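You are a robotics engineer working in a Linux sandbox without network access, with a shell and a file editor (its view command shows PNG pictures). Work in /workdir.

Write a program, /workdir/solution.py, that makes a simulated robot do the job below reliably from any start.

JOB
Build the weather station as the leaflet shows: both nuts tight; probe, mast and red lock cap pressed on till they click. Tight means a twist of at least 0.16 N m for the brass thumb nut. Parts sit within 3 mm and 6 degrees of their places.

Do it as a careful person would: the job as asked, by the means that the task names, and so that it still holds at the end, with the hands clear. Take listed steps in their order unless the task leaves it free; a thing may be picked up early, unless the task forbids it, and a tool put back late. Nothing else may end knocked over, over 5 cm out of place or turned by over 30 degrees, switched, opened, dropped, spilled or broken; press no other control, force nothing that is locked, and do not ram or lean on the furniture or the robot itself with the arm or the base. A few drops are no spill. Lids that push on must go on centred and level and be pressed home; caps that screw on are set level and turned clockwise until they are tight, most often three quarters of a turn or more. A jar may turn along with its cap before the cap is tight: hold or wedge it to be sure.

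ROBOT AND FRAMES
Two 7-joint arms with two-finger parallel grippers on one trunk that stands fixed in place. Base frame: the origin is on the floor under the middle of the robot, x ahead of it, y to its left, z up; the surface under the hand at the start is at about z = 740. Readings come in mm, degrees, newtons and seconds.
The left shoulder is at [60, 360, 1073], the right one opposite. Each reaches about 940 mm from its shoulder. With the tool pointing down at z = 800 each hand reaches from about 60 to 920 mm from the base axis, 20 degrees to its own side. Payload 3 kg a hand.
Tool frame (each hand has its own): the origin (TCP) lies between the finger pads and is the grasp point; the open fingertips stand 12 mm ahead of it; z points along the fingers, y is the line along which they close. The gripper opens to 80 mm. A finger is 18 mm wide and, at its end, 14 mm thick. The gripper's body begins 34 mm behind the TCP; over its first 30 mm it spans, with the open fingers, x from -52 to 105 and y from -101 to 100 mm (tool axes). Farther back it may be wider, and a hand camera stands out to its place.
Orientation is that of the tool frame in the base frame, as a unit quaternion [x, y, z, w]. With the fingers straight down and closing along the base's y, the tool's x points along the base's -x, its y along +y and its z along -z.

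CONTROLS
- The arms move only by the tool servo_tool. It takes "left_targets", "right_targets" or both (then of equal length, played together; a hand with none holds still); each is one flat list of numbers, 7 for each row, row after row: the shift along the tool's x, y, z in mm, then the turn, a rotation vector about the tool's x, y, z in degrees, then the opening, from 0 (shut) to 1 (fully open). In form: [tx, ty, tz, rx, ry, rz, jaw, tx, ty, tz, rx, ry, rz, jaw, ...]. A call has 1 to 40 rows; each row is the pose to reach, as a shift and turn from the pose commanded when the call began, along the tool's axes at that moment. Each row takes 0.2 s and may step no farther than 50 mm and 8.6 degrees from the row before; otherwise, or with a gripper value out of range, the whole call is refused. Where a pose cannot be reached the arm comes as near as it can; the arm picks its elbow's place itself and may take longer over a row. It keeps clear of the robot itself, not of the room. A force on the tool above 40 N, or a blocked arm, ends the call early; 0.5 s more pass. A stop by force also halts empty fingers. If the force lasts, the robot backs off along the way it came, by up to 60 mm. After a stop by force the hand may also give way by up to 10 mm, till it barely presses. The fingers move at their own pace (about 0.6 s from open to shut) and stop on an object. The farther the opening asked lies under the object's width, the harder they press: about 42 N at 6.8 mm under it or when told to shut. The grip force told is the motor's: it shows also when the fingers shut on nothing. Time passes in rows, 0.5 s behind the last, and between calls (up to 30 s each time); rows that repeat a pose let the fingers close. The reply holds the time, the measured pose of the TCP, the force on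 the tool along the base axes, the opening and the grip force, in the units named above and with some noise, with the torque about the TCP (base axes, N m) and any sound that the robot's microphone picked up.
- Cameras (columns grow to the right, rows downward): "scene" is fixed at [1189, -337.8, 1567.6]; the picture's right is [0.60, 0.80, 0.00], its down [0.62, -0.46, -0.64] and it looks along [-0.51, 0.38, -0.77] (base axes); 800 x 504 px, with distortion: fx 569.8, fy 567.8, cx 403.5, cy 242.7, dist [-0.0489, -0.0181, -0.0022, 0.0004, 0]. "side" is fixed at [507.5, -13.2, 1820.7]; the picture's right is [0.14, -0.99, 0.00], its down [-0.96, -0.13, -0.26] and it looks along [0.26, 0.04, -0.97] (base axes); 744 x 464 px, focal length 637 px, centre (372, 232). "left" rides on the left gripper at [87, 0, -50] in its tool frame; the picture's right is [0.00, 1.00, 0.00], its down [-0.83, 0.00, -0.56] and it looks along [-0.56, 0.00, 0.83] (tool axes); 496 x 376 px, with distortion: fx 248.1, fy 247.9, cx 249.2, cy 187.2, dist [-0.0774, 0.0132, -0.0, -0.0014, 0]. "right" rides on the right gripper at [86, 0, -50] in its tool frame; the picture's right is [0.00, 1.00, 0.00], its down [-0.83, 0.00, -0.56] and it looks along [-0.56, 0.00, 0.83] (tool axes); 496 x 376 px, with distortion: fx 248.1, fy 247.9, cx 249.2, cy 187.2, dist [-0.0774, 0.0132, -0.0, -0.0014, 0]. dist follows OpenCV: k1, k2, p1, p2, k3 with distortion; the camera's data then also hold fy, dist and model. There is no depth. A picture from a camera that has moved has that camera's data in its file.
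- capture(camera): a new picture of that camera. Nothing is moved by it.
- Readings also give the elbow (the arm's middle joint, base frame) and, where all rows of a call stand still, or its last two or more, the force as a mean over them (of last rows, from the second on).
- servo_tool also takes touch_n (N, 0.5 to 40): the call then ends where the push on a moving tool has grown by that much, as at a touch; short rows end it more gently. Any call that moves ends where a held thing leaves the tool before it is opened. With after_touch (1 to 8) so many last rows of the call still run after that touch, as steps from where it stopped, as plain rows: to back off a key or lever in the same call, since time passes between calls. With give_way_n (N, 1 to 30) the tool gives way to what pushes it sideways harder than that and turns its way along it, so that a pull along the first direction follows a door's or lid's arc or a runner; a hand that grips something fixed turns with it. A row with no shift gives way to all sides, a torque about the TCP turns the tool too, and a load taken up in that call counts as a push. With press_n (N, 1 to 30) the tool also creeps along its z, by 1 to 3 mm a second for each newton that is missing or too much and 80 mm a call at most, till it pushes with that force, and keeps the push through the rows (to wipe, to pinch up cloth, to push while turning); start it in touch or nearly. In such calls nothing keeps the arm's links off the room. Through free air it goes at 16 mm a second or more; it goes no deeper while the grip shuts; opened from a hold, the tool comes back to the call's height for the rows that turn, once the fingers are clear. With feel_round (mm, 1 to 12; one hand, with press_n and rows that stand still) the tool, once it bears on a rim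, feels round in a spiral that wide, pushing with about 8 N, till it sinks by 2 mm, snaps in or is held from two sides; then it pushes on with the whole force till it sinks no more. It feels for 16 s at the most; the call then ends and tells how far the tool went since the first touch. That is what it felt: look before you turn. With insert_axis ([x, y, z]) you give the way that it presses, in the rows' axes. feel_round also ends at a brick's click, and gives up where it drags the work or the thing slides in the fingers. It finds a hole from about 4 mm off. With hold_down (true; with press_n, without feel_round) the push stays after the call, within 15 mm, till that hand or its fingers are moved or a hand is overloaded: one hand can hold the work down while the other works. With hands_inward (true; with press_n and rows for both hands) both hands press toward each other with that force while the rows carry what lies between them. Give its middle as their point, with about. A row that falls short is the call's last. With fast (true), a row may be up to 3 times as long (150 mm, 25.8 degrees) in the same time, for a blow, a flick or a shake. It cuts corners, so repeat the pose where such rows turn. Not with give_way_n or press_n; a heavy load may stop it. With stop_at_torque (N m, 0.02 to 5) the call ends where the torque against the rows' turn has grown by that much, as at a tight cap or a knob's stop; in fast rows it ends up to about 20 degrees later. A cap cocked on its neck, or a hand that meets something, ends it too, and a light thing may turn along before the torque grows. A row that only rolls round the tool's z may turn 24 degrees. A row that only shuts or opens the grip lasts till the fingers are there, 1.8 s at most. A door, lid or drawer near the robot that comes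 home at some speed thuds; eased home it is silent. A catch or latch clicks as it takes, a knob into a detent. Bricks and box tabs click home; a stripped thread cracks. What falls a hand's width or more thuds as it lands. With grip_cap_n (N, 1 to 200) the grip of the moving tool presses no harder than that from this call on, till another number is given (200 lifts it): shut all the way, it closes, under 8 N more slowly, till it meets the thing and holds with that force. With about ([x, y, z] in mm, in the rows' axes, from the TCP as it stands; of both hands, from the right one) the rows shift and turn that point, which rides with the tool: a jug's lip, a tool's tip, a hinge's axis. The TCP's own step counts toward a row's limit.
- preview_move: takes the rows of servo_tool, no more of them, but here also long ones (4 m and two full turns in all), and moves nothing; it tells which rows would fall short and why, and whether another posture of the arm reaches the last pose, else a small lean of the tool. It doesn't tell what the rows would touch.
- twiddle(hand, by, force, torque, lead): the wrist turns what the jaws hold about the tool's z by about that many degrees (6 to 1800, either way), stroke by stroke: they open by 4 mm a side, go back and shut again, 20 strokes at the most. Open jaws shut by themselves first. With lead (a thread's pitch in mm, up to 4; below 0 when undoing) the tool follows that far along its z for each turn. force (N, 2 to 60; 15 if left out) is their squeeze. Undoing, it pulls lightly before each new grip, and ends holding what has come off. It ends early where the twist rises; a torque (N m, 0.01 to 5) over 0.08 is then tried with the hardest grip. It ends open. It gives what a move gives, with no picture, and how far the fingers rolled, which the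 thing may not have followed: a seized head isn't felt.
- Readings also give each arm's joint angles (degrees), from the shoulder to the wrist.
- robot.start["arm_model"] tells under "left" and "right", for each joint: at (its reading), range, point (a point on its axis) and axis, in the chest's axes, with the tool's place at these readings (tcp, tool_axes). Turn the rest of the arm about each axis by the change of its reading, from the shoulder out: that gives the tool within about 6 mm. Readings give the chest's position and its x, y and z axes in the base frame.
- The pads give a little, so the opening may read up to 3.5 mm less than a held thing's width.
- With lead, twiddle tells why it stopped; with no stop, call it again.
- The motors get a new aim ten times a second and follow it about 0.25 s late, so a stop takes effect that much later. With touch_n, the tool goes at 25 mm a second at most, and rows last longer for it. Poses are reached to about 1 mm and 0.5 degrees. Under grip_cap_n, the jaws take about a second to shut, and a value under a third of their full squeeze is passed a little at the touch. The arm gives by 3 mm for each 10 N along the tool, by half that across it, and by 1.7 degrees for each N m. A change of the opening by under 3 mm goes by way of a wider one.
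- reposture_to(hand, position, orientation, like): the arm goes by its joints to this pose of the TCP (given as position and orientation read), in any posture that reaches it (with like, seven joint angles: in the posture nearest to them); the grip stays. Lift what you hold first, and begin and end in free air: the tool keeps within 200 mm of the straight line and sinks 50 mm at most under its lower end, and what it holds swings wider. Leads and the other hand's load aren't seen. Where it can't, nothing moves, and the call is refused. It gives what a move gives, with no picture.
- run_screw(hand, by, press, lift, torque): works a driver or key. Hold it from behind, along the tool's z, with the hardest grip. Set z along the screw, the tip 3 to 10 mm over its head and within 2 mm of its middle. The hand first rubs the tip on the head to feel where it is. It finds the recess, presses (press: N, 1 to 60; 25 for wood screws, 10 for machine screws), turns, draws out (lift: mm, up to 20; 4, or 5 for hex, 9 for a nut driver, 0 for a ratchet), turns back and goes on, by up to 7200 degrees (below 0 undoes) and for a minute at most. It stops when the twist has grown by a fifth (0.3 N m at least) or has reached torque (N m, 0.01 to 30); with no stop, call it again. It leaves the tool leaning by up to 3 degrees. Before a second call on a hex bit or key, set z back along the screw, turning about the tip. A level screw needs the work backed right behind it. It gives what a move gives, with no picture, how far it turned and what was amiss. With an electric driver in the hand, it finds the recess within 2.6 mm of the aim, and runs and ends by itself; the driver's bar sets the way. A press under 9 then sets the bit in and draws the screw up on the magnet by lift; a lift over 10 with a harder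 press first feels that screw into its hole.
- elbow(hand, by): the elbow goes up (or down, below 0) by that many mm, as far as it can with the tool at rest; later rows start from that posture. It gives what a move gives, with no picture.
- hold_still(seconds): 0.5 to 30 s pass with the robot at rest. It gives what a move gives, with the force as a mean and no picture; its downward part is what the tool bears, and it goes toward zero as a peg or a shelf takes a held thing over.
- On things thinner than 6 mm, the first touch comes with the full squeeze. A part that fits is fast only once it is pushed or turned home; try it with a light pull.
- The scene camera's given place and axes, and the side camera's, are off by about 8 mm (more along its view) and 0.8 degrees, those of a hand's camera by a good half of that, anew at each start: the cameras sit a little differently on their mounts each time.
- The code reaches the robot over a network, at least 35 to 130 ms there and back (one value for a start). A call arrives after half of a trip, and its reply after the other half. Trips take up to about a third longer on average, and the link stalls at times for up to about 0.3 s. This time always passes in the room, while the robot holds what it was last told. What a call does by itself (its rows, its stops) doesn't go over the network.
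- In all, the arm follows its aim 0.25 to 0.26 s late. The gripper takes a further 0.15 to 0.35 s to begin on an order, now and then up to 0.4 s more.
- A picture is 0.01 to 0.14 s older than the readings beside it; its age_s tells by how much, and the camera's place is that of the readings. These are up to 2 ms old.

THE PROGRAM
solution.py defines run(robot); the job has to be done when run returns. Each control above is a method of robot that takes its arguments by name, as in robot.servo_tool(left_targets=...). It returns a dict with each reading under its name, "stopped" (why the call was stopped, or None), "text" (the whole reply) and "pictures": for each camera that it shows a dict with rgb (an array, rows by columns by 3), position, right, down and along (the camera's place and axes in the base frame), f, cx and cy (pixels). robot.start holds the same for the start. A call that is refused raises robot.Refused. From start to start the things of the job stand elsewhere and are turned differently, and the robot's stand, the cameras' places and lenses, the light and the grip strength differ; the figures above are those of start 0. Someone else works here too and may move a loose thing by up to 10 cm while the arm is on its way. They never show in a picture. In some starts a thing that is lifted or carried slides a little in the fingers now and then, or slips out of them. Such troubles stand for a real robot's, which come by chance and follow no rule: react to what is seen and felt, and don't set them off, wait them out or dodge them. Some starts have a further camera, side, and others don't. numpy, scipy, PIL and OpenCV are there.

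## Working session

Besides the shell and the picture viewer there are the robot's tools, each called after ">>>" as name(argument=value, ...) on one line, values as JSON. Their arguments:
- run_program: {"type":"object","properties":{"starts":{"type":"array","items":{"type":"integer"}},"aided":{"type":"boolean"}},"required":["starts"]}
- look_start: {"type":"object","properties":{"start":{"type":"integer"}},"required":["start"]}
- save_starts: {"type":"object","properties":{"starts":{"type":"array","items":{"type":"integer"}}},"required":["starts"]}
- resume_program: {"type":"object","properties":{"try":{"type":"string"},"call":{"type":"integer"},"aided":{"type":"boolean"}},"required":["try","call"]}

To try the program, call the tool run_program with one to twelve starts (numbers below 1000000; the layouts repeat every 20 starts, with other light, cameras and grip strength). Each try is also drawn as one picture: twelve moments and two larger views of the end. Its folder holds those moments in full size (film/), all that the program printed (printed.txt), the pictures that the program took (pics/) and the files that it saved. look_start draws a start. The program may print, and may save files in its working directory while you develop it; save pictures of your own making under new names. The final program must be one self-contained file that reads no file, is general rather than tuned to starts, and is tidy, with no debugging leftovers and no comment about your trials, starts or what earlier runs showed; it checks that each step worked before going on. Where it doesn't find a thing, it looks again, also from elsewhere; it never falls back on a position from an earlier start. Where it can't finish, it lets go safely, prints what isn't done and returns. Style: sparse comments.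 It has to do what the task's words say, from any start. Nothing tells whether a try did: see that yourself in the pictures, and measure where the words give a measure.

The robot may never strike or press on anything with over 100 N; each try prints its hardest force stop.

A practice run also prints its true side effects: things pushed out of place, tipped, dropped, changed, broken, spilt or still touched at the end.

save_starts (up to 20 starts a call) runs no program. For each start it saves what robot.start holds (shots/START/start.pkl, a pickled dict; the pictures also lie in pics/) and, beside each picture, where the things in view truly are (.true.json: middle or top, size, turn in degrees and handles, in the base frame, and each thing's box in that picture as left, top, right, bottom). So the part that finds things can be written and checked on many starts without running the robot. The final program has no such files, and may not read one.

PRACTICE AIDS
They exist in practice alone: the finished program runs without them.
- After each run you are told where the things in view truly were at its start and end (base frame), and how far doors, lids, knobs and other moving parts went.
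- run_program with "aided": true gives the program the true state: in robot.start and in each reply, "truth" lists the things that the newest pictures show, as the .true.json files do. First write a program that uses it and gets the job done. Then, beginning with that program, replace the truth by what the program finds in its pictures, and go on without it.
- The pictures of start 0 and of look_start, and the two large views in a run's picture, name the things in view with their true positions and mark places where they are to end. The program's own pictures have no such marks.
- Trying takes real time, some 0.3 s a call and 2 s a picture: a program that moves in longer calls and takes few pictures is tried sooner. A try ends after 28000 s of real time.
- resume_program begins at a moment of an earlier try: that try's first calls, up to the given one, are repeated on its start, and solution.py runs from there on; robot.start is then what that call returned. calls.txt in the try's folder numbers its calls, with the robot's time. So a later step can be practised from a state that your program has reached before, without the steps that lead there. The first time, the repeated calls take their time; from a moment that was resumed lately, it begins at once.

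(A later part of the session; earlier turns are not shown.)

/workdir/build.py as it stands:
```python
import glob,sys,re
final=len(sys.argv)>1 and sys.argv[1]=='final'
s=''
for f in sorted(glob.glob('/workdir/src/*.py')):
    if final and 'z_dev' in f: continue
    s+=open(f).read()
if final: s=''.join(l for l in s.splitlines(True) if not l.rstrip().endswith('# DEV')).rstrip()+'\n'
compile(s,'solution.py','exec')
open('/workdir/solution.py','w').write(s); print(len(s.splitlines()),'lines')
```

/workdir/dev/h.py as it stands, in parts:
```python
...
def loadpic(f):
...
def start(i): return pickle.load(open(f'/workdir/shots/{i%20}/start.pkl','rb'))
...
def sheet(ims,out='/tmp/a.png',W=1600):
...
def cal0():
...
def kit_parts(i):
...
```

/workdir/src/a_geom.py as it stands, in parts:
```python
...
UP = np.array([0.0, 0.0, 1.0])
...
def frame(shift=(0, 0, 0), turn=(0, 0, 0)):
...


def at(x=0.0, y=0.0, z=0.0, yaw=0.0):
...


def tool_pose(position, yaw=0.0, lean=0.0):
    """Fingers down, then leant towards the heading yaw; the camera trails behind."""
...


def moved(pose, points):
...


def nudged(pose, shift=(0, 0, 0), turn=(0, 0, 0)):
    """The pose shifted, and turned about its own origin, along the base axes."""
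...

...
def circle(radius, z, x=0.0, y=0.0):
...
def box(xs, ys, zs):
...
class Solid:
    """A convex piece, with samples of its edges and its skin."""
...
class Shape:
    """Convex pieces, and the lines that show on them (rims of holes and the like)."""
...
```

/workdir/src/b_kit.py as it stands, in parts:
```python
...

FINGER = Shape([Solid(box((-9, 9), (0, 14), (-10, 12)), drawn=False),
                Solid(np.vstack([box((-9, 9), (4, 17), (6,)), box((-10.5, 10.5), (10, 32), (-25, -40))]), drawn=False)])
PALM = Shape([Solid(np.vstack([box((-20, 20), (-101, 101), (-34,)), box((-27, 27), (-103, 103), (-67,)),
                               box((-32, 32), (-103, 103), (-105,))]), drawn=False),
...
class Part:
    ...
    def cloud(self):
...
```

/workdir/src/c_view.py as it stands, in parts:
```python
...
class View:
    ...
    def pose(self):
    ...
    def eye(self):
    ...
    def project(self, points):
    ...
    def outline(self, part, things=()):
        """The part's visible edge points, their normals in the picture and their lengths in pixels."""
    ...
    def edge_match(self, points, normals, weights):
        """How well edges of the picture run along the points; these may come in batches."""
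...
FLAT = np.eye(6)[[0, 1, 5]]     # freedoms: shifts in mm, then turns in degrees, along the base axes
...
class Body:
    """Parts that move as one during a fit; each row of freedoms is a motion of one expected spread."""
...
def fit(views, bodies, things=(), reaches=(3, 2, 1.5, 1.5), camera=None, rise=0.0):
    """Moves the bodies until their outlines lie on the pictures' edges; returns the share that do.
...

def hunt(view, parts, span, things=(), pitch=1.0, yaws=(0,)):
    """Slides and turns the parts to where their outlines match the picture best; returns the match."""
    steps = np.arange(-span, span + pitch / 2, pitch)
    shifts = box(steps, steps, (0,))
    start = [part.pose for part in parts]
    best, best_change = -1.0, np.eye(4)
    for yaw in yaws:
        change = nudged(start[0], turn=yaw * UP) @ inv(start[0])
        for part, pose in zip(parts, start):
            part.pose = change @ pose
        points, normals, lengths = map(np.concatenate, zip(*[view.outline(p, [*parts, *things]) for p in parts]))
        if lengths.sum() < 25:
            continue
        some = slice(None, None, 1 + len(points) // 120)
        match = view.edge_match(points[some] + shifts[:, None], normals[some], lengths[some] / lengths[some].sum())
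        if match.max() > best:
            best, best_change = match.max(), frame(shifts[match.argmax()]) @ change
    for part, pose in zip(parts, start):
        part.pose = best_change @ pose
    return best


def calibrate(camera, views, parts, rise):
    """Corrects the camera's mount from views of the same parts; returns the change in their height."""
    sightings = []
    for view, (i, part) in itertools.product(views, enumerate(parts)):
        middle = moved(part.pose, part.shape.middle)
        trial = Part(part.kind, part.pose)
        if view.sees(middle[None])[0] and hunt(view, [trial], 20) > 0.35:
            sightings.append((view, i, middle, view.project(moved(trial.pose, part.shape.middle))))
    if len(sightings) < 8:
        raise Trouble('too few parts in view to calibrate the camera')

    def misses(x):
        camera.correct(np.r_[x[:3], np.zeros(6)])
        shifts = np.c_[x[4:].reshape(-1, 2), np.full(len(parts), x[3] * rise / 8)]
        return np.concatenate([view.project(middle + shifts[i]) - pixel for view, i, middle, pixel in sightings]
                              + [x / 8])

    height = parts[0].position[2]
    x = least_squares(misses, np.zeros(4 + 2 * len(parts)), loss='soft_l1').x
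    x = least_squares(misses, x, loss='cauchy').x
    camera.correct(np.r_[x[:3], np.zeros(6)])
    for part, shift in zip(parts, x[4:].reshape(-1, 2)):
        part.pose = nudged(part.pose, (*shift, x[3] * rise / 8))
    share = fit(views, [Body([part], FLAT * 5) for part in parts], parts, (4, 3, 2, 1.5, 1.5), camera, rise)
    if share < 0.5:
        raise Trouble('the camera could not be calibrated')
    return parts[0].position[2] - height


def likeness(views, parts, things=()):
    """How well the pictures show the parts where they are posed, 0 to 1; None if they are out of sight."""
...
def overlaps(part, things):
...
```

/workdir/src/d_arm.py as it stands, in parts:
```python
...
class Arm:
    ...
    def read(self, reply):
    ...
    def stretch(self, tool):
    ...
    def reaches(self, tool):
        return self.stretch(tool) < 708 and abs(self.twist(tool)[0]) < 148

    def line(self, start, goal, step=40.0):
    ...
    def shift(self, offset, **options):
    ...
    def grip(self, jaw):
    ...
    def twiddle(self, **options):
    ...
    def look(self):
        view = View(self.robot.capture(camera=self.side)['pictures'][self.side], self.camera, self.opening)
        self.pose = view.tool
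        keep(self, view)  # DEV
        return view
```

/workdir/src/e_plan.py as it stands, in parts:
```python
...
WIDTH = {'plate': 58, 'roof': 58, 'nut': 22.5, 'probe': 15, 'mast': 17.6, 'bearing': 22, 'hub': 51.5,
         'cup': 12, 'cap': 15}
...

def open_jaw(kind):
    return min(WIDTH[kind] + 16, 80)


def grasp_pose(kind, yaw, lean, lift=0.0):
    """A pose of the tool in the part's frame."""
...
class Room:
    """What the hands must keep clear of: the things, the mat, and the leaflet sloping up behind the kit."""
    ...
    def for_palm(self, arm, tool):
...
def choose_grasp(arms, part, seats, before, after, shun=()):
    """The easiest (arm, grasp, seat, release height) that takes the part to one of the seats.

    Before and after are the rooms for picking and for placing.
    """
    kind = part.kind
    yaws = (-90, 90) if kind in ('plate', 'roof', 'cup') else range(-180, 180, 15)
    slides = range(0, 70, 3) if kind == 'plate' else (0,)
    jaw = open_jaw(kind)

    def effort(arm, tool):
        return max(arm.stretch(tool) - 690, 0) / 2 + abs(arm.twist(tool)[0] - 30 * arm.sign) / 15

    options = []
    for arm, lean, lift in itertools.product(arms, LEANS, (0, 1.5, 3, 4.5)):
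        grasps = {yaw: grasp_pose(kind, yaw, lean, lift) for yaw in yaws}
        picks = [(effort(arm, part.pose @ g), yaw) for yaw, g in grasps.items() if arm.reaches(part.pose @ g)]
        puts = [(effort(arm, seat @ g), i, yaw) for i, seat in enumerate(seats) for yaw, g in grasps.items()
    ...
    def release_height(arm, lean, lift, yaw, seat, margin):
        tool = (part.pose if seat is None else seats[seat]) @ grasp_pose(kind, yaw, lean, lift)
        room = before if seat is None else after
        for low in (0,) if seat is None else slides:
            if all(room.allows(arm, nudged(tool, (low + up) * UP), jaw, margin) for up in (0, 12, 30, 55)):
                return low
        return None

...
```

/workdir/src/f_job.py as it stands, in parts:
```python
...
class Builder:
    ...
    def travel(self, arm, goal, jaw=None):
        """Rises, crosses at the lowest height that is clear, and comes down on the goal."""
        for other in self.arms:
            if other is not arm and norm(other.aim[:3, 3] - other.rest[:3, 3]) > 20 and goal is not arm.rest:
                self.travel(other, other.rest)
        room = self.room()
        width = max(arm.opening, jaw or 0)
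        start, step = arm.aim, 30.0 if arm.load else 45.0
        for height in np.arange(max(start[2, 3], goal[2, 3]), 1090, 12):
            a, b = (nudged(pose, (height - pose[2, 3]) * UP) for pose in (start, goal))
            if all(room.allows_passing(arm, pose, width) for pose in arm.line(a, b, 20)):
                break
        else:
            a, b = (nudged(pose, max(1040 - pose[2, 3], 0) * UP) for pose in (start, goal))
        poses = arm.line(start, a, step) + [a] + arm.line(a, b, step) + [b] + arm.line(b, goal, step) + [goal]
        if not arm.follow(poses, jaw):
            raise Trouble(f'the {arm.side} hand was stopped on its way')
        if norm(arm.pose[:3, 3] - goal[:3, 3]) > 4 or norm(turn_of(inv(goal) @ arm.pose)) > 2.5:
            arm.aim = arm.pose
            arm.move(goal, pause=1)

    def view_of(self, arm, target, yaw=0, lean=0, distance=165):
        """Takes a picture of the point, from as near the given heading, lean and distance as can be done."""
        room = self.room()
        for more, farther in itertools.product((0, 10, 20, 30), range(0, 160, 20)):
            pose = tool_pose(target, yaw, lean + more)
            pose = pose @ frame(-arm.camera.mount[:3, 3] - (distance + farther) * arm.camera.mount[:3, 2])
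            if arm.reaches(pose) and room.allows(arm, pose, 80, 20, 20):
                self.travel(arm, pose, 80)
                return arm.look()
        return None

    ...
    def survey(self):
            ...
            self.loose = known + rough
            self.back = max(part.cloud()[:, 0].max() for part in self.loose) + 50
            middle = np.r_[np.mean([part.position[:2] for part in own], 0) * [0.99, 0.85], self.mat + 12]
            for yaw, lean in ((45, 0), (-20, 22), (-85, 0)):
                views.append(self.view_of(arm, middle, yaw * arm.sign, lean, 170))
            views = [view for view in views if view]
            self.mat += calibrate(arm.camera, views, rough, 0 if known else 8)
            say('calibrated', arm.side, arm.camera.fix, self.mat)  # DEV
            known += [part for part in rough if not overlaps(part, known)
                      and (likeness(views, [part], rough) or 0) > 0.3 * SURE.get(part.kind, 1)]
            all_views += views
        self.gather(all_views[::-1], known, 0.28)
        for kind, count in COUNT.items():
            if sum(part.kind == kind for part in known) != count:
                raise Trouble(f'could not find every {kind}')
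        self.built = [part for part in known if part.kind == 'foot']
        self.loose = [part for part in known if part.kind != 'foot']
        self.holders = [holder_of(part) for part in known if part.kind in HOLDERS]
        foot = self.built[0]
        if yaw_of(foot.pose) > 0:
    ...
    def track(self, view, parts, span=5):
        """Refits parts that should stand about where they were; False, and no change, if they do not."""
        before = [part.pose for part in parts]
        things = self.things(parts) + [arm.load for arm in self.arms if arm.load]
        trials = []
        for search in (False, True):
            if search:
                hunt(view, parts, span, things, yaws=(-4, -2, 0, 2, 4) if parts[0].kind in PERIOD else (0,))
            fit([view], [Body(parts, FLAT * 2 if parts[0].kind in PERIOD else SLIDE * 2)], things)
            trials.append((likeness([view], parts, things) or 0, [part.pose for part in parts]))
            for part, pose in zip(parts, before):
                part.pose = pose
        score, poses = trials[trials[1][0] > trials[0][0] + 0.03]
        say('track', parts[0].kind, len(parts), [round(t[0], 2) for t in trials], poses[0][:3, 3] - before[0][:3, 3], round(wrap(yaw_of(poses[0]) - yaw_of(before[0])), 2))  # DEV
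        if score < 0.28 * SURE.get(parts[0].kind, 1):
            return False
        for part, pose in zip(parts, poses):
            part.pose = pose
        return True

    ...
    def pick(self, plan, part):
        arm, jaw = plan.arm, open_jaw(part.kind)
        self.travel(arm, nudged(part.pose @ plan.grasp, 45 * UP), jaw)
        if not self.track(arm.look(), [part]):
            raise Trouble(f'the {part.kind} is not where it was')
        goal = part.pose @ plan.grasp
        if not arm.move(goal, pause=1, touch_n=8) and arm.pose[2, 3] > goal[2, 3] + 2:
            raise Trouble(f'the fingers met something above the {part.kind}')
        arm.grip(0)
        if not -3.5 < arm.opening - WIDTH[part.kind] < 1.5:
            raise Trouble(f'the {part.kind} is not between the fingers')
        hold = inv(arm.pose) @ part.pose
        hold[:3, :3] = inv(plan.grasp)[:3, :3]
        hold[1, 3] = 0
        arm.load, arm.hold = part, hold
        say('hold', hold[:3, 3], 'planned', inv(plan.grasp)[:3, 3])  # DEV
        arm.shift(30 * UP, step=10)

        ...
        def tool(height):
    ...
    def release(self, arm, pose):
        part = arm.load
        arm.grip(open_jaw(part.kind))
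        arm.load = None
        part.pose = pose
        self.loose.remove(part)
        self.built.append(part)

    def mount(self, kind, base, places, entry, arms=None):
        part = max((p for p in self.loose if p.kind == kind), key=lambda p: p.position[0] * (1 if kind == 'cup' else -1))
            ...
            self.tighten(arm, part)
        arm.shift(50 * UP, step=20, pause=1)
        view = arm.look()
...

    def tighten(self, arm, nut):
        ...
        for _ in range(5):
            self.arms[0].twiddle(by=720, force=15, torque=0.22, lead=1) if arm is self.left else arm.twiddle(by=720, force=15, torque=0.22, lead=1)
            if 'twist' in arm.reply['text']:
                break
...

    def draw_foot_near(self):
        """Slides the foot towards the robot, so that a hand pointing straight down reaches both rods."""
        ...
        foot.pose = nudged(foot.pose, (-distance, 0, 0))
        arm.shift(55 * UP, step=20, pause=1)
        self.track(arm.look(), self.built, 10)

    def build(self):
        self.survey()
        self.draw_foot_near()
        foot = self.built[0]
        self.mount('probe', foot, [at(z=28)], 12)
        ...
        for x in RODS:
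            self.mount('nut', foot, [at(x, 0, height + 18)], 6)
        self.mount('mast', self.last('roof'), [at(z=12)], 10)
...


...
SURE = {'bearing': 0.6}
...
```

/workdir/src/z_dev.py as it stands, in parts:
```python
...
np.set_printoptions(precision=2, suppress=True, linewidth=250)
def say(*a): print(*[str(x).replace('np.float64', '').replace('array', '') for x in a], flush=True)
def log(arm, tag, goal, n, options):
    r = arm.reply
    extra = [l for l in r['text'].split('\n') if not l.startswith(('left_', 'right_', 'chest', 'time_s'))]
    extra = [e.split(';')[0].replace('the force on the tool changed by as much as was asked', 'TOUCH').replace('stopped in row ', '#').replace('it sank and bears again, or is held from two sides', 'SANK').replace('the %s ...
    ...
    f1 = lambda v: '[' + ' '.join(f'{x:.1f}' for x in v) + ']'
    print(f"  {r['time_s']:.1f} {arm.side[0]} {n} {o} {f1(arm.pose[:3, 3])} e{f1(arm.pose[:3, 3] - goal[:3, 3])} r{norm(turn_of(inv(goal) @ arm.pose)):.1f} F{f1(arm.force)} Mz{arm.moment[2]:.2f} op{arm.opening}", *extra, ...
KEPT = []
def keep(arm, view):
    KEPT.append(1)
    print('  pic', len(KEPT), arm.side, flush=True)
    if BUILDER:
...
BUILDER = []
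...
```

View /tmp/a.png

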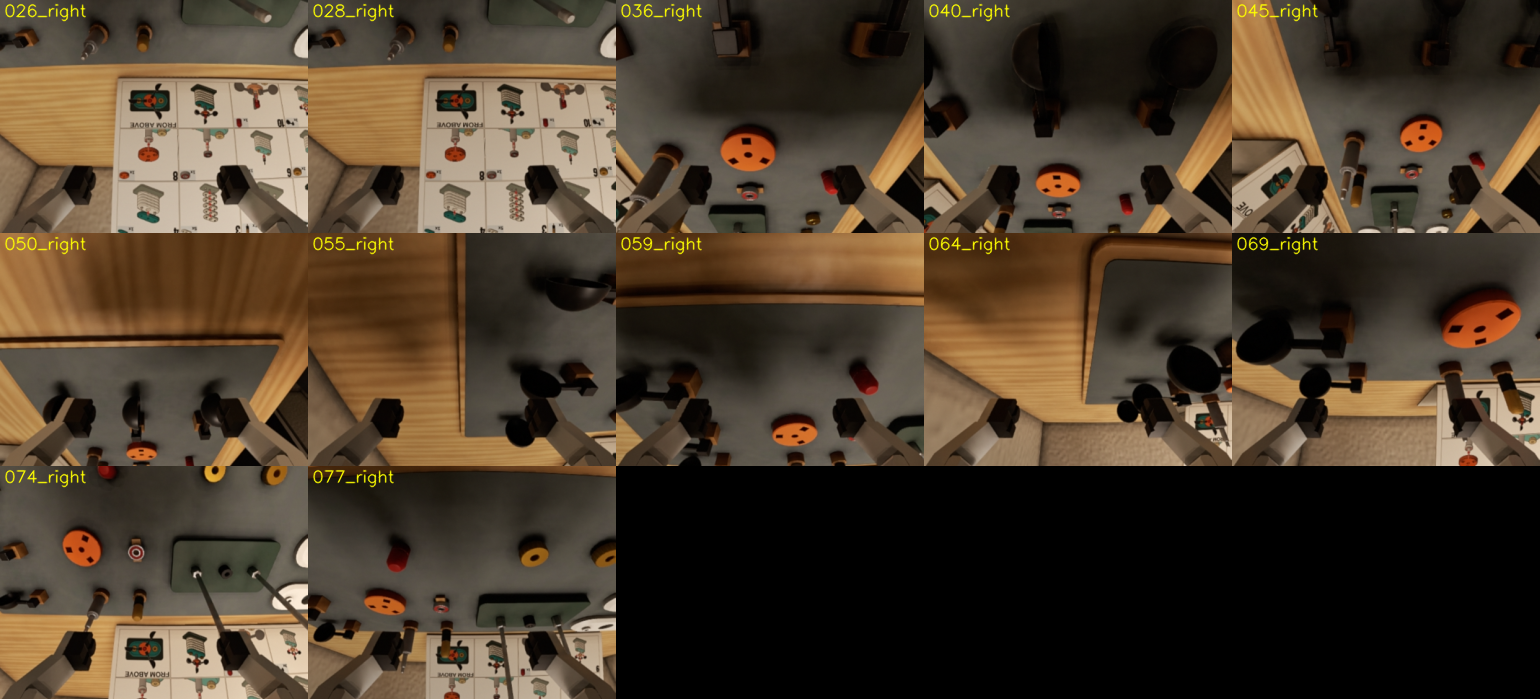

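```bash
cd /workdir/dev && cat > t11.py <<'EOF'
from h import *
c=cal0(); ims=[]
for f,op in (('002_start0/pics/064_right',80),('006_start0/pics/039_right',13.9)):
    p=loadpic('/workdir/runs/'+f+'.png'); v=View(p,c['right'],op)
    ys=np.arange(-80,80,.2); zs=np.arange(20,-40,-.2)
    g=box((9.5,),ys,zs); uv=v.project(moved(v.tool,g)).reshape(len(ys),len(zs),2).transpose(1,0,2).astype(np.float32)
    im=cv2.remap(p['rgb'][...,::-1].copy(),uv[...,0],uv[...,1],cv2.INTER_CUBIC); im=(255*(im/255.)**.55).astype(np.uint8)
    for y in range(0,45,5):
        for z in range(-35,20,5):
            for s in (1,-1): cv2.circle(im,(int((s*(y+op/2)+80)*5),int((20-z)*5)),3 if y==0 or z==0 else 1,(0,255,0),-1)
    ims.append(cv2.resize(im,None,fx=1.8,fy=1.8))
sheet(ims)
EOF
python3 t11.py
```

```text
(no output)
```

View /tmp/a.png

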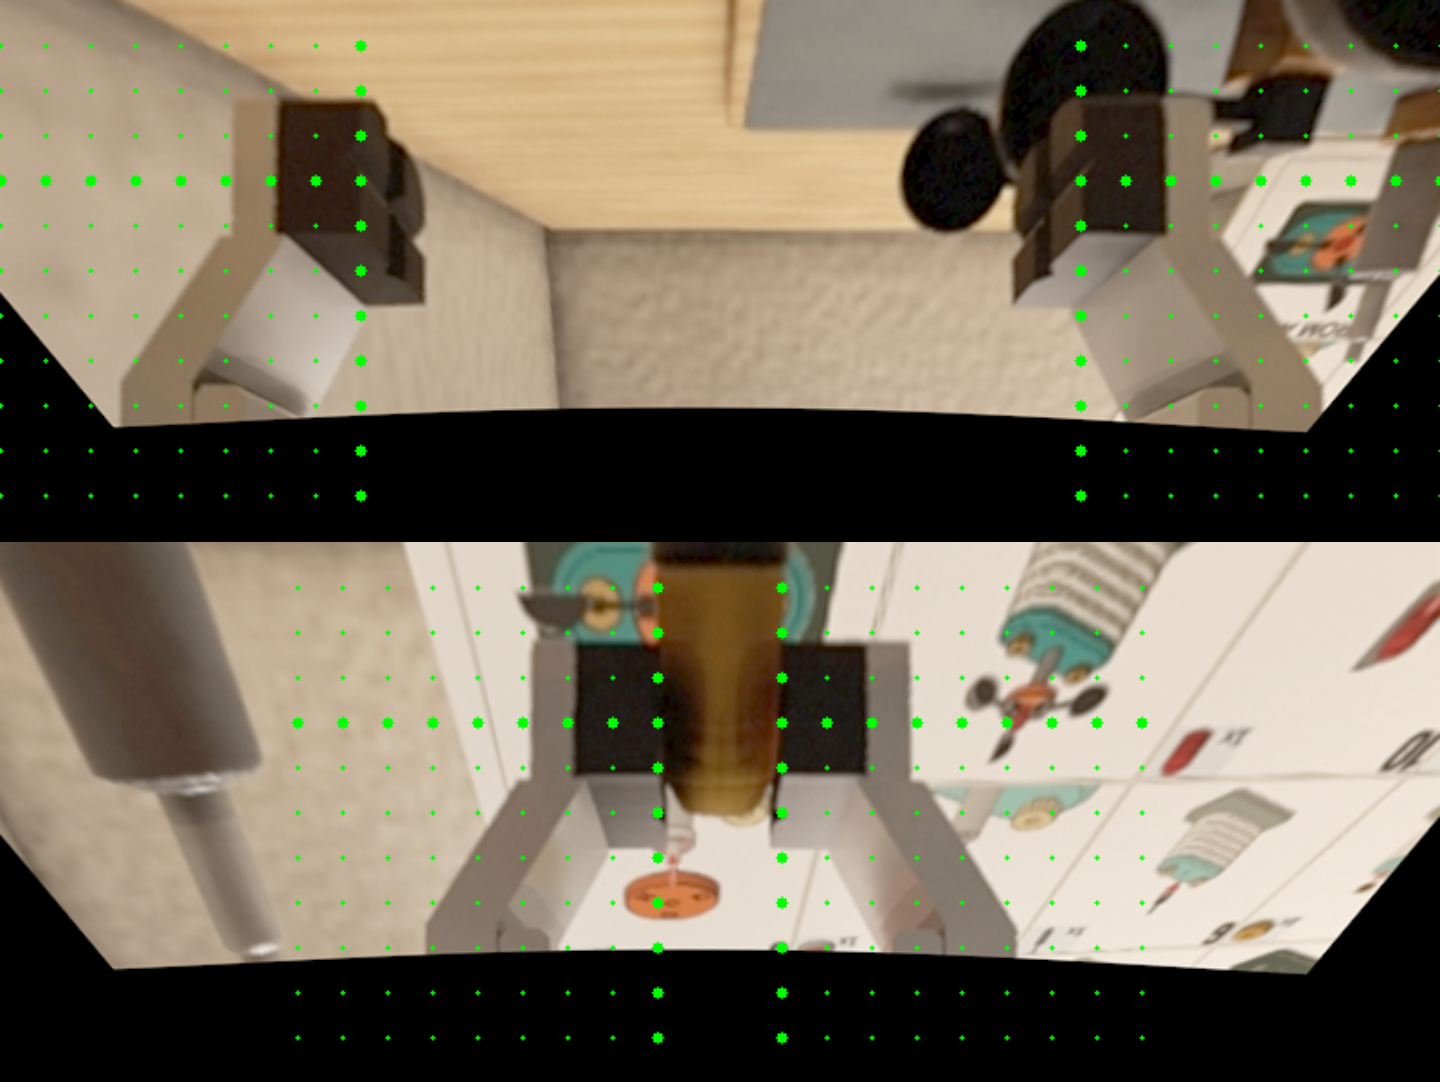

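```bash
cd /workdir && python3 - <<'EOF'
s=open('src/b_kit.py').read()
a=s.index('FINGER = Shape('); b=s.index('PALM = Shape')
s=s[:a]+'''FINGER = Shape([Solid(box((-9, 9), (0, 14), (-6, 12)), drawn=False),
                Solid(np.vstack([box((-9, 9), (9, 15.5), (-6,)), box((-10.5, 10.5), (18, 26.5), (-23, -36))]),
                      drawn=False)])
'''+s[b:]
open('src/b_kit.py','w').write(s)
s=open('src/e_plan.py').read()
s=s.replace('''def open_jaw(kind):
    return min(WIDTH[kind] + 16, 80)
''','''def pick_jaw(kind):
    return WIDTH[kind] + 16


def release_jaw(kind):
    return WIDTH[kind] + 7
''')
s=s.replace("    jaw = open_jaw(kind)\n","")
s=s.replace("        room = before if seat is None else after\n","        room, jaw = (before, pick_jaw(kind)) if seat is None else (after, release_jaw(kind))\n")
open('src/e_plan.py','w').write(s)
s=open('src/f_job.py').read()
s=s.replace("arm, jaw = plan.arm, open_jaw(part.kind)","arm, jaw = plan.arm, pick_jaw(part.kind)").replace("arm.grip(open_jaw(part.kind))","arm.grip(release_jaw(part.kind))")
open('src/f_job.py','w').write(s)
EOF
cd dev; timeout 500 python3 -u t9.py 0 > /tmp/o1 2>&1 & cd /workdir/dev; timeout 500 python3 -u t9.py 3 > /tmp/o2 2>&1; wait; cat /tmp/o1 /tmp/o2
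```

```text
31 [758.13  38.87 749.  ]
probe [844.93 -85.78 763.  ] right lean 38 yaw -15 0 seat 0 release 0 grip [-1.12 -4.16 39.02] stretch 664 631 9.9
Traceback (most recent call last):
  File "/workdir/dev/t9.py", line 16, in <module>
    b.build()
    ~~~~~~~^^
  File "/workdir/src/f_job.py", line 281, in build
    self.mount('plate', foot, [at(z=height)], ROD_TOP - height)
    ~~~~~~~~~~^^^^^^^^^^^^^^^^^^^^^^^^^^^^^^^^^^^^^^^^^^^^^^^^^
  File "/workdir/dev/t9.py", line 11, in mount
    plan=choose_grasp(b.arms,part,seats,b.room(),b.room([part]))
  File "/workdir/src/e_plan.py", line 97, in choose_grasp
    raise Trouble(f'no way to grip the {kind}')
h.Trouble: no way to grip the plate
30 [753.64  48.65 749.  ]
probe [837.03 -77.05 763.  ] right lean 38 yaw -16 -1 seat 0 release 0 grip [-1.12 -4.16 39.02] stretch 662 633 11.4
Traceback (most recent call last):
  File "/workdir/dev/t9.py", line 16, in <module>
    b.build()
    ~~~~~~~^^
  File "/workdir/src/f_job.py", line 281, in build
    self.mount('plate', foot, [at(z=height)], ROD_TOP - height)
    ~~~~~~~~~~^^^^^^^^^^^^^^^^^^^^^^^^^^^^^^^^^^^^^^^^^^^^^^^^^
  File "/workdir/dev/t9.py", line 11, in mount
    plan=choose_grasp(b.arms,part,seats,b.room(),b.room([part]))
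  File "/workdir/src/e_plan.py", line 97, in choose_grasp
    raise Trouble(f'no way to grip the {kind}')
h.Trouble: no way to grip the plate
```

```bash
cd /workdir && sed -i "s/yaws = (-90, 90) if kind in/yaws = (0, 180) if kind in/" src/e_plan.py && cd dev; timeout 500 python3 -u t9.py 0 > /tmp/o1 2>&1 & cd /workdir/dev; timeout 500 python3 -u t9.py 3 > /tmp/o2 2>&1; wait; cat /tmp/o1 /tmp/o2
```

```text
31 [758.13  38.87 749.  ]
probe [844.93 -85.78 763.  ] right lean 38 yaw -15 0 seat 0 release 0 grip [-1.12 -4.16 39.02] stretch 664 631 10.9
plate [666.97 378.1  749.  ] left lean 0 yaw -90 -90 seat 0 release 57 grip [-0.   0.  13.5] stretch 529 684 0.4
plate [668.02 213.11 749.  ] left lean 0 yaw -90 -90 seat 0 release 39 grip [-0.   0.  13.5] stretch 547 683 0.3
plate [756.97 378.67 749.  ] left lean 0 yaw -90 -90 seat 0 release 21 grip [-0.   0.  13.5] stretch 618 682 0.3
plate [758.02 213.68 749.  ] left lean 0 yaw -90 -90 seat 0 release 6 grip [-0.   0.  13.5] stretch 634 681 0.2
Traceback (most recent call last):
  File "/workdir/dev/t9.py", line 16, in <module>
    b.build()
    ~~~~~~~^^
  File "/workdir/src/f_job.py", line 281, in build
    self.mount('plate', foot, [at(z=height)], ROD_TOP - height)
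    ~~~~~~~~~~^^^^^^^^^^^^^^^^^^^^^^^^^^^^^^^^^^^^^^^^^^^^^^^^^
  File "/workdir/dev/t9.py", line 11, in mount
    plan=choose_grasp(b.arms,part,seats,b.room(),b.room([part]))
  File "/workdir/src/e_plan.py", line 97, in choose_grasp
    raise Trouble(f'no way to grip the {kind}')
h.Trouble: no way to grip the plate
30 [753.64  48.65 749.  ]
probe [837.03 -77.05 763.  ] right lean 38 yaw -16 -1 seat 0 release 0 grip [-1.12 -4.16 39.02] stretch 662 633 13.0
plate [665.9  225.17 749.  ] left lean 0 yaw -91 -91 seat 0 release 57 grip [-0.   0.  13.5] stretch 543 676 0.5
plate [668.02 390.16 749.  ] left lean 0 yaw -91 -91 seat 0 release 39 grip [-0.   0.  13.5] stretch 531 675 0.4
plate [755.89 224.02 749.  ] left lean 0 yaw -91 -91 seat 0 release 21 grip [-0.   0.  13.5] stretch 630 673 0.3
plate [758.01 389.   749.  ] left lean 0 yaw -91 -91 seat 0 release 6 grip [-0.   0.  13.5] stretch 619 673 0.2
Traceback (most recent call last):
  File "/workdir/dev/t9.py", line 16, in <module>
    b.build()
    ~~~~~~~^^
  File "/workdir/src/f_job.py", line 281, in build
    self.mount('plate', foot, [at(z=height)], ROD_TOP - height)
    ~~~~~~~~~~^^^^^^^^^^^^^^^^^^^^^^^^^^^^^^^^^^^^^^^^^^^^^^^^^
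  File "/workdir/dev/t9.py", line 11, in mount
    plan=choose_grasp(b.arms,part,seats,b.room(),b.room([part]))
  File "/workdir/src/e_plan.py", line 97, in choose_grasp
    raise Trouble(f'no way to grip the {kind}')
h.Trouble: no way to grip the plate
```

```bash
cd /workdir/dev && cat > t10.py <<'EOF'
from h import *
class R: pass
for i in range(20):
    r=R(); r.start=start(i); A=Arm(r,'left'); P=kit_parts(i); part=P[3]
    room=Room([P[6]],749,max(p.cloud()[:,0].max() for p in P)+50)
    gs=[part.pose@grasp_pose('plate',0,l,1.5) for l in (6,9,12,15,18)]
    print(i,part.position,[round(A.stretch(g)) for g in gs],[round(room.for_palm(A,g)) for g in gs])
EOF
python3 t10.py; grep -n "845\|847\|848" /workdir/runs/007_start0/printed.txt | cut -c1-160 | head -5
```

```text
0 [848.02 214.25 749.  ] [717, 716, 715, 714, 713] [13, 13, 12, 7, 2]
1 [845. 215. 749.] [714, 713, 712, 711, 710] [13, 12, 11, 7, 2]
2 [845. 215. 749.] [714, 713, 712, 711, 710] [13, 12, 11, 7, 2]
3 [845.88 222.86 749.  ] [714, 713, 712, 712, 711] [15, 14, 12, 7, 2]
4 [845. 215. 749.] [714, 713, 712, 711, 710] [13, 12, 11, 7, 2]
5 [849.   205.82 749.  ] [719, 718, 717, 716, 715] [13, 12, 12, 7, 2]
6 [849.08 226.03 749.  ] [717, 716, 715, 714, 714] [15, 14, 12, 7, 2]
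7 [845. 215. 749.] [714, 713, 712, 711, 710] [13, 12, 11, 7, 2]
8 [848.96 228.32 749.  ] [716, 715, 714, 714, 713] [14, 13, 12, 7, 2]
9 [845. 215. 749.] [714, 713, 712, 711, 710] [13, 12, 11, 7, 2]
10 [844.68 236.82 749.  ] [711, 710, 709, 708, 708] [13, 12, 12, 7, 2]
11 [845.5  203.99 749.  ] [717, 715, 714, 713, 713] [15, 14, 12, 7, 2]
12 [844.6  226.62 749.  ] [713, 712, 711, 710, 710] [16, 15, 12, 7, 2]
13 [845. 215. 749.] [714, 713, 712, 711, 710] [13, 12, 11, 7, 2]
14 [844.62 207.32 749.  ] [716, 714, 714, 713, 712] [18, 17, 12, 7, 2]
15 [845.83 223.77 749.  ] [714, 713, 712, 711, 711] [15, 14, 12, 7, 2]
16 [844.88 218.86 749.  ] [714, 713, 712, 711, 711] [15, 14, 12, 7, 2]
17 [846.83 222.77 749.  ] [715, 714, 713, 712, 712] [15, 14, 12, 7, 2]
18 [843.7  214.61 749.  ] [714, 712, 712, 711, 711] [18, 17, 12, 7, 2]
19 [849.94 208.31 749.  ] [720, 719, 717, 716, 716] [13, 12, 11, 7, 2]
14:70.2 l  [667.7 213.9 848.6] err [ 0.07  0.94 -1.4 ] [-0.    0.32 -0.03] F [-0.7 -0.3 -0.8] M [ 0.   -0.01 -0.01] op 80.0 0.1 q4 109.9  
25:97.7 l  [758.9  61.  847.5] err [-0.9  0.5  0.5] [-0.    0.    0.16] F [ 1.3  1.  -0.9] M [-0.03  0.    0.04] op 56.8 41.3 q4 69.7  
26:99.4 l  [758.9  60.9 847.1] err [-0.9  0.4  0.1] [-0.    0.    0.16] F [-0.1  0.2  0.6] M [ 0.01 -0.01  0.  ] op 71.9 0.1 q4 69.7  
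39:125.0 l  [758.7  61.  847. ] err [0.45 0.09 0.  ] [0.08 0.08 0.05] F [ 0.8  0.6 -0.2] M [-0.02  0.    0.04] op 56.8 42.1 q4 68.0  
40:126.8 l  [758.7  61.  847.2] err [0.45 0.09 0.2 ] [0.08 0.08 0.05] F [-0.1  0.  -0.5] M [0.   0.   0.02] op 71.9 0.0 q4 68.0  
```

```bash
cd /workdir && sed -i "s/self.stretch(tool) < 708/self.stretch(tool) < 718/" src/d_arm.py && sed -i "s|return max(arm.stretch(tool) - 690, 0) / 2 + |return (max(arm.stretch(tool) - 690, 0) / 5) ** 2 + |" src/e_plan.py && sed -i "s/if arm.reaches(pose) and room.allows(arm, pose, 80, 20, 20)/if arm.reaches(pose) and arm.stretch(pose) < 705 and room.allows(arm, pose, 80, 20, 20)/" src/f_job.py && cd dev; timeout 500 python3 -u t9.py 0 > /tmp/o1 2>&1 & cd /workdir/dev; timeout 500 python3 -u t9.py 19 > /tmp/o2 2>&1; wait; cat /tmp/o1 /tmp/o2
```

```text
31 [758.13  38.87 749.  ]
probe [844.93 -85.78 763.  ] right lean 38 yaw -15 0 seat 0 release 0 grip [-1.12 -4.16 39.02] stretch 664 631 9.0
plate [666.97 378.1  749.  ] left lean 0 yaw -90 -90 seat 0 release 57 grip [-0.   0.  13.5] stretch 529 684 0.4
plate [668.02 213.11 749.  ] left lean 0 yaw -90 -90 seat 0 release 39 grip [-0.   0.  13.5] stretch 547 683 0.3
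plate [756.97 378.67 749.  ] left lean 0 yaw -90 -90 seat 0 release 21 grip [-0.   0.  13.5] stretch 618 682 0.2
plate [758.02 213.68 749.  ] left lean 0 yaw -90 -90 seat 0 release 6 grip [-0.   0.  13.5] stretch 634 681 0.2
plate [848.02 214.25 749.  ] left lean 12 yaw -90 -90 seat 0 release 0 grip [-1.46  0.   14.85] stretch 715 663 0.2
roof [846.97 379.25 749.  ] left lean 0 yaw -90 -90 seat 0 release 0 grip [-0.   0.  13.5] stretch 707 681 0.1
nut [668.91  73.11 749.  ] left lean 0 yaw 0 -30 seat 0 release 0 grip [-0. -0. 14.] stretch 594 664 0.5
nut [669.36   3.11 749.  ] right lean 6 yaw 45 45 seat 0 release 0 grip [ 0.52 -0.52 13.96] stretch 611 676 0.5
mast [ 845.34 -150.77  761.  ] right lean 12 yaw 30 45 seat 0 release 0 grip [ 0.73 -1.26 44.35] stretch 689 676 0.6
bearing [764.93 -86.28 755.  ] right lean 6 yaw 45 45 seat 0 release 0 grip [ 0.52 -0.52 11.46] stretch 657 697 0.4
hub [ 760.41 -161.31  749.  ] right lean 6 yaw 30 30 seat 0 release 0 grip [ 0.37 -0.63 14.96] stretch 629 697 0.4
cup [ 846.04 -260.77  767.  ] right lean 12 yaw 90 90 seat 0 release 0 grip [ 1.46 -0.   14.85] stretch 706 692 0.1
cup [ 761.04 -261.31  767.  ] right lean 6 yaw 90 -30 seat 1 release 0 grip [ 0.73 -0.   14.96] stretch 623 701 0.1
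cup [ 676.05 -261.85  767.  ] right lean 12 yaw -90 30 seat 0 release 0 grip [-1.46  0.   16.35] stretch 549 694 0.1
cap [ 670.09 -111.89  749.  ] left lean 0 yaw -75 -45 seat 0 release 0 grip [-0.  -0.  27.5] stretch 689 688 0.8
35 [755.55  33.1  749.  ]
probe [845.99 -91.71 763.  ] right lean 38 yaw -15 0 seat 0 release 0 grip [-1.12 -4.16 39.02] stretch 663 626 10.5
plate [669.35 372.67 749.  ] left lean 0 yaw -90 -90 seat 0 release 57 grip [-0.   0.  13.5] stretch 532 685 0.2
plate [669.94 207.68 749.  ] left lean 0 yaw -90 -90 seat 0 release 39 grip [-0.   0.  13.5] stretch 550 683 0.2
plate [759.35 372.99 749.  ] left lean 0 yaw -90 -90 seat 0 release 21 grip [-0.   0.  13.5] stretch 620 682 0.2
plate [759.94 207.99 749.  ] left lean 0 yaw -90 -90 seat 0 release 6 grip [-0.   0.  13.5] stretch 637 681 0.1
plate [849.94 208.31 749.  ] left lean 12 yaw -90 -90 seat 0 release 0 grip [-1.46  0.   14.85] stretch 717 663 0.1
roof [849.35 373.31 749.  ] left lean 0 yaw -90 -90 seat 0 release 0 grip [-0.   0.  13.5] stretch 709 681 0.1
nut [670.43  67.68 749.  ] left lean 6 yaw 0 -30 seat 0 release 0 grip [-0.   -0.73 13.96] stretch 580 642 0.9
nut [670.68  -2.32 749.  ] right lean 6 yaw 45 45 seat 0 release 0 grip [ 0.52 -0.52 13.96] stretch 609 671 0.5
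mast [ 846.22 -156.71  761.  ] right lean 12 yaw 30 45 seat 0 release 0 grip [ 0.73 -1.26 44.35] stretch 688 671 0.8
bearing [765.99 -91.99 755.  ] right lean 6 yaw 60 45 seat 0 release 0 grip [ 0.63 -0.37 11.46] stretch 659 692 0.5
hub [ 761.26 -167.01  749.  ] right lean 6 yaw 30 30 seat 0 release 0 grip [ 0.37 -0.63 14.96] stretch 628 692 0.4
cup [ 846.61 -266.7   767.  ] right lean 6 yaw 90 90 seat 0 release 0 grip [ 0.73 -0.   14.96] stretch 707 697 0.1
cup [ 761.61 -267.    767.  ] right lean 6 yaw 90 -30 seat 1 release 0 grip [ 0.73 -0.   14.96] stretch 623 696 0.1
cup [ 676.61 -267.3   767.  ] right lean 12 yaw -90 30 seat 0 release 0 grip [-1.46  0.   16.35] stretch 548 689 0.1
cap [ 671.08 -117.32  749.  ] left lean 0 yaw -75 -45 seat 0 release 0 grip [-0.  -0.  27.5] stretch 693 688 0.9
```

```bash
cd /workdir && python3 - <<'EOF'
s=open('src/f_job.py').read()
s=s.replace("self.mount('nut', foot, [at(x, 0, height + 18)], 6)","self.mount('nut', foot, [at(x, 0, height + 18)], 6, [self.left])")
s=s.replace("            self.arms[0].twiddle(by=720, force=15, torque=0.22, lead=1) if arm is self.left else arm.twiddle(by=720, force=15, torque=0.22, lead=1)\n","            arm.twiddle(by=720, force=15, torque=0.22, lead=1)\n")
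s=s.replace("        self.draw_foot_near()\n","        self.travel(self.left, tool_pose((668, 115, 770)), 0); self.left.shift(-20 * UP, step=2, touch_n=3); self.left.shift(10 * UP)  # DEV\n        self.draw_foot_near()\n")
open('src/f_job.py','w').write(s)
EOF
python3 build.py
```

```text
1166 lines
```

>>> run_program(starts=[0])

```text
start 0: the program crashed; ended at 75 s after 28 calls; force stops 0; side effects: none; picture: runs/011_start0/film.png
truly, at the start (base frame, mm): station foot middle [789.0, 39.0, 818.0], turned -90.0 degrees; louvre plate middle [668.0, 213.0, 757.0], turned -90.0 degrees; louvre plate middle [758.0, 214.0, 757.0], turned -90.0 degrees; louvre plate middle [848.0, 214.0, 757.0], turned -90.0 degrees; louvre plate middle [667.0, 378.0, 757.0], turned -90.0 degrees; louvre plate middle [757.0, 379.0, 757.0], turned -90.0 degrees; shield roof middle [847.0, 379.0, 755.0], turned -90.0 degrees; rotor bearing middle [765.0, -86.0, 758.0], turned -90.0 degrees; rotor hub middle [761.0, -161.0, 755.0], turned -90.0 degrees; wind cup middle [679.0, -291.0, 773.0], turned -90.0 degrees; wind cup middle [764.0, -291.0, 773.0], turned -90.0 degrees; wind cup middle [849.0, -290.0, 773.0], turned -90.0 degrees; humidity probe middle [845.0, -86.0, 779.0], turned -90.0 degrees; brass thumb nut middle [669.0, 73.0, 755.0], turned -90.0 degrees; brass thumb nut middle [669.0, 3.0, 755.0], turned -90.0 degrees; rotor mast middle [845.0, -151.0, 791.0], turned -90.0 degrees
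truly, at the end (base frame, mm): station foot middle [789.0, 39.0, 818.0], turned -90.0 degrees; louvre plate middle [668.0, 213.0, 757.0], turned -90.0 degrees; louvre plate middle [758.0, 214.0, 757.0], turned -90.0 degrees; louvre plate middle [848.0, 214.0, 757.0], turned -90.0 degrees; louvre plate middle [667.0, 378.0, 757.0], turned -90.0 degrees; louvre plate middle [757.0, 379.0, 757.0], turned -90.0 degrees; shield roof middle [847.0, 379.0, 755.0], turned -90.0 degrees; rotor bearing middle [765.0, -86.0, 758.0], turned -90.0 degrees; rotor hub middle [761.0, -161.0, 755.0], turned -90.0 degrees; wind cup middle [679.0, -291.0, 773.0], turned -90.0 degrees; wind cup middle [764.0, -291.0, 773.0], turned -90.0 degrees; wind cup middle [849.0, -290.0, 773.0], turned -90.0 degrees; humidity probe middle [845.0, -86.0, 779.0], turned -90.0 degrees; brass thumb nut middle [669.0, 73.0, 755.0], turned -90.0 degrees; brass thumb nut middle [669.0, 3.0, 755.0], turned -90.0 degrees; rotor mast middle [845.0, -151.0, 791.0], turned -90.0 degrees
ght
calibrated right [-1.83 -1.2   3.13 -0.26 -0.16 -0.05 -1.2  -0.46  1.1 ] 748.4135302238873
gather mast [((0.4), ([ 845.6, -150. ,  760.4])), ((0.18), ([ 574.9, -142.2,  760.4]))]
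survey [('roof', ([846.3, 378.9, 748.4]), (90.4)), ('plate', ([847.3, 213.8, 748.4]), (90.3)), ('plate', ([666.3, 377.8, 748.4]), (90.2)), ('plate', ([757.3, 213.1, 748.4]), (90.4)), ('plate', ([756.2, 378.3, 748.4]), (90.4)), ('plate', ([667.3, 212.6, 748.4]), (90.4)), ('foot', ([788.5,  38.4, 748.4]), (-89.4)), ('bearing', ([758.2, -83.3, 754.4]), (0.5)), ('probe', ([844.8, -86.7, 762.4]), (0.8)), ('nut', ([668.6,   2.6, 748.4]), (0.2)), ('nut', ([668.1,  72.5, 748.4]), (-0.1)), ('hub', ([ 760. , -160.7,  748.4]), (30.6)), ('cup', ([ 847. , -260.5,  766.4]), (-90.2)), ('cup', ([ 761.1, -261.3,  766.4]), (-89.6)), ('cup', ([ 675.2, -262.3,  766.4]), (-89.3)), ('cap', ([ 669.2, -111.2,  748.4]), (2.5)), ('mast', ([ 845.6, -150. ,  760.4]), (1.1))]
  63.7 r 17  [480.4 -388.7 1020.0] e[0.4 1.3 0.0] r0.2 F[-0.4 0.0 -0.2] Mz0.01 op80.0 right joints allow a turn about the tool's z of: [190.0, -190.0]
  68.8 l 18  [667.8 118.0 768.9] e[-0.2 3.0 -1.1] r0.3 F[-0.2 0.3 0.4] Mz0.00 op0.0 left joints allow a turn about the tool's z of: [260.0, -130.0]
  70.9 l 11 touch=3 [667.5 115.4 761.6] e[-0.5 0.4 11.6] r0.3 F[-0.7 0.2 0.0] Mz-0.03 op0.0 left joints allow a turn about the tool's z of: [260.0, -130.0] #7: TOUCH
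  71.7 l 1  [668.1 115.1 771.2] e[0.1 0.1 -0.4] r0.4 F[-0.9 -0.4 -0.8] Mz0.02 op0.0 left joints allow a turn about the tool's z of: [260.0, -130.0]
  74.6 l 11  [790.1 81.7 921.9] e[2.0 1.3 1.5] r0.3 F[1.1 0.8 -0.7] Mz0.01 op30.1 left joints allow a turn about the tool's z of: [250.0, -90.0]
  pic 11 left
Traceback (most recent call last):
  File "solution.py", line 1139, in run
    builder.build()
    ~~~~~~~~~~~~~^^
  File "solution.py", line 1108, in build
    self.draw_foot_near()
    ~~~~~~~~~~~~~~~~~~~^^
  File "solution.py", line 1094, in draw_foot_near
    self.track(arm.look(), self.built)
    ~~~~~~~~~~^^^^^^^^^^^^^^^^^^^^^^^^
  File "solution.py", line 955, in track
    score, poses = trials[trials[1][0] > trials[0][0] + 0.03]
                   ~~~~~~^^^^^^^^^^^^^^^^^^^^^^^^^^^^^^^^^^^^
TypeError: list indices must be integers or slices, not numpy.bool
```

```bash
cd /workdir && python3 - <<'EOF'
s=open('src/c_view.py').read()
a=s.index('def hunt('); b=s.index('def calibrate(')
s=s[:a]+'''def hunt(views, parts, span, things=(), pitch=1.0, yaws=(0,)):
    """Slides and turns the parts to where their outlines match the pictures best; returns the match."""
    steps = np.arange(-span, span + pitch / 2, pitch)
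    shifts = box(steps, steps, (0,))
    start = [part.pose for part in parts]
    best, best_change = -1.0, np.eye(4)
    for yaw in yaws:
        change = nudged(start[0], turn=yaw * UP) @ inv(start[0])
        for part, pose in zip(parts, start):
            part.pose = change @ pose
        match, length = np.zeros(len(shifts)), 0.0
        for view in views:
            points, normals, lengths = map(np.concatenate, zip(*[view.outline(p, [*parts, *things]) for p in parts]))
            if lengths.sum() > 25:
                some = slice(None, None, 1 + len(points) // 120)
                weights = lengths[some] * lengths.sum() / lengths[some].sum()
                match += view.edge_match(points[some] + shifts[:, None], normals[some], weights)
                length += lengths.sum()
        if length and match.max() / length > best:
            best, best_change = match.max() / length, frame(shifts[match.argmax()]) @ change
    for part, pose in zip(parts, start):
        part.pose = best_change @ pose
    return best


'''+s[b:]
s=s.replace("hunt(view, [trial], 20)","hunt([view], [trial], 20)").replace("hunt(view, parts,","hunt([view], parts,")
s=s.replace("hunt([view], parts, 20 if in_holder else 8, things)","hunt([view], parts, 20 if in_holder else 3 if kind == 'bearing' else 8, things)")
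open('src/c_view.py','w').write(s)
s=open('src/f_job.py').read()
s=s.replace("hunt(view, parts, span","hunt([view], parts, span")
s=s.replace("trials[trials[1][0] > trials[0][0] + 0.03]","trials[1] if trials[1][0] > trials[0][0] + 0.03 else trials[0]")
s=s.replace("        self.travel(self.left, tool_pose((668, 115, 770)), 0); self.left.shift(-20 * UP, step=2, touch_n=3); self.left.shift(10 * UP)  # DEV\n","")
s=s.replace("arm.line(b, goal, step) + [goal]\n","arm.line(b, goal, step) + [goal] * 3\n")
s=s.replace('''            known += [part for part in rough if not overlaps(part, known)
                      and (likeness(views, [part], rough) or 0) > 0.3 * SURE.get(part.kind, 1)]
            all_views += views
''','''            for part in rough:
                hunt(views, [part], 8, rough)
                fit(views, [Body([part], FLAT * 3)], rough)
                if not overlaps(part, known) and (likeness(views, [part], rough) or 0) > 0.3 * SURE.get(part.kind, 1):
                    known.append(part)
                say('  refined', part.kind, part.position, likeness(views, [part], rough))  # DEV
            all_views += views
''')
s=s.replace("arm.shift(50 * UP, step=20, pause=1)","arm.shift(50 * UP, step=20, pause=3)").replace("arm.shift(55 * UP, step=20, pause=1)","arm.shift(55 * UP, step=20, pause=3)")
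open('src/f_job.py','w').write(s)
s=open('src/d_arm.py').read()
s=s.replace('''        self.pose = view.tool
        keep(self, view)  # DEV
''','''        keep(self, view)  # DEV
        self.pose = view.tool
''')
open('src/d_arm.py','w').write(s)
s=open('src/z_dev.py').read()
s=s.replace("def say(*a): print(*[str(x).replace('np.float64', '').replace('array', '') for x in a], flush=True)","""LOG = []
def out(*a):
    if not BUILDER or not hasattr(BUILDER[0].left.robot, 'capture'): return print(*a)
    if not LOG: LOG.append(open('log.txt', 'w'))
    print(*a, file=LOG[0], flush=True)
def say(*a): out(*[(f'{x:.2f}' if isinstance(x, float) else str(x)).replace('np.float64', '').replace('array', '') for x in a])""")
s=s.replace("('left_', 'right_', 'chest', 'time_s')","('left_', 'right_', 'chest', 'time_s', 'left joints', 'right joints')")
s=s.replace("""    print(f"  {r['time_s']""","""    out(f"  {r['time_s']""").replace("*extra, flush=True)","*extra)")
s=s.replace("print('  pic', len(KEPT), arm.side, flush=True)","say('  pic', len(KEPT), arm.side, 'drift', norm(view.tool[:3, 3] - arm.pose[:3, 3]))")
open('src/z_dev.py','w').write(s)
EOF
sed -i 's/hunt(view/hunt([view]/' dev/*.py; python3 build.py
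```

```text
1177 lines
```

>>> run_program(starts=[0])

```text
start 0: the program ran to its end; ended at 147 s after 54 calls; force stops 1, the hardest at 40 N; side effects: wx louvre3 is still touched; picture: runs/012_start0/film.png
truly, at the start (base frame, mm): station foot middle [789.0, 39.0, 818.0], turned -90.0 degrees; louvre plate middle [668.0, 213.0, 757.0], turned -90.0 degrees; louvre plate middle [758.0, 214.0, 757.0], turned -90.0 degrees; louvre plate middle [848.0, 214.0, 757.0], turned -90.0 degrees; louvre plate middle [667.0, 378.0, 757.0], turned -90.0 degrees; louvre plate middle [757.0, 379.0, 757.0], turned -90.0 degrees; shield roof middle [847.0, 379.0, 755.0], turned -90.0 degrees; rotor bearing middle [765.0, -86.0, 758.0], turned -90.0 degrees; rotor hub middle [761.0, -161.0, 755.0], turned -90.0 degrees; wind cup middle [679.0, -291.0, 773.0], turned -90.0 degrees; wind cup middle [764.0, -291.0, 773.0], turned -90.0 degrees; wind cup middle [849.0, -290.0, 773.0], turned -90.0 degrees; humidity probe middle [845.0, -86.0, 779.0], turned -90.0 degrees; brass thumb nut middle [669.0, 73.0, 755.0], turned -90.0 degrees; brass thumb nut middle [669.0, 3.0, 755.0], turned -90.0 degrees; rotor mast middle [845.0, -151.0, 791.0], turned -90.0 degrees
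truly, at the end (base frame, mm): station foot middle [759.0, 39.0, 818.0], turned -89.0 degrees; louvre plate middle [668.0, 213.0, 757.0], turned -90.0 degrees; louvre plate middle [758.0, 214.0, 757.0], turned -90.0 degrees; louvre plate middle [848.0, 214.0, 757.0], turned -90.0 degrees; louvre plate middle [667.0, 378.0, 757.0], turned -90.0 degrees; louvre plate middle [757.0, 379.0, 757.0], turned -90.0 degrees; shield roof middle [847.0, 379.0, 755.0], turned -90.0 degrees; rotor bearing middle [765.0, -86.0, 758.0], turned -90.0 degrees; rotor hub middle [761.0, -161.0, 755.0], turned -90.0 degrees; wind cup middle [679.0, -291.0, 773.0], turned -90.0 degrees; wind cup middle [764.0, -291.0, 773.0], turned -90.0 degrees; wind cup middle [849.0, -290.0, 773.0], turned -90.0 degrees; humidity probe middle [759.0, 39.0, 793.0], turned -75.0 degrees; brass thumb nut middle [669.0, 73.0, 755.0], turned -90.0 degrees; brass thumb nut middle [669.0, 3.0, 755.0], turned -90.0 degrees; rotor mast middle [845.0, -151.0, 791.0], turned -90.0 degrees
Not finished: the plate is not between the fingers
```

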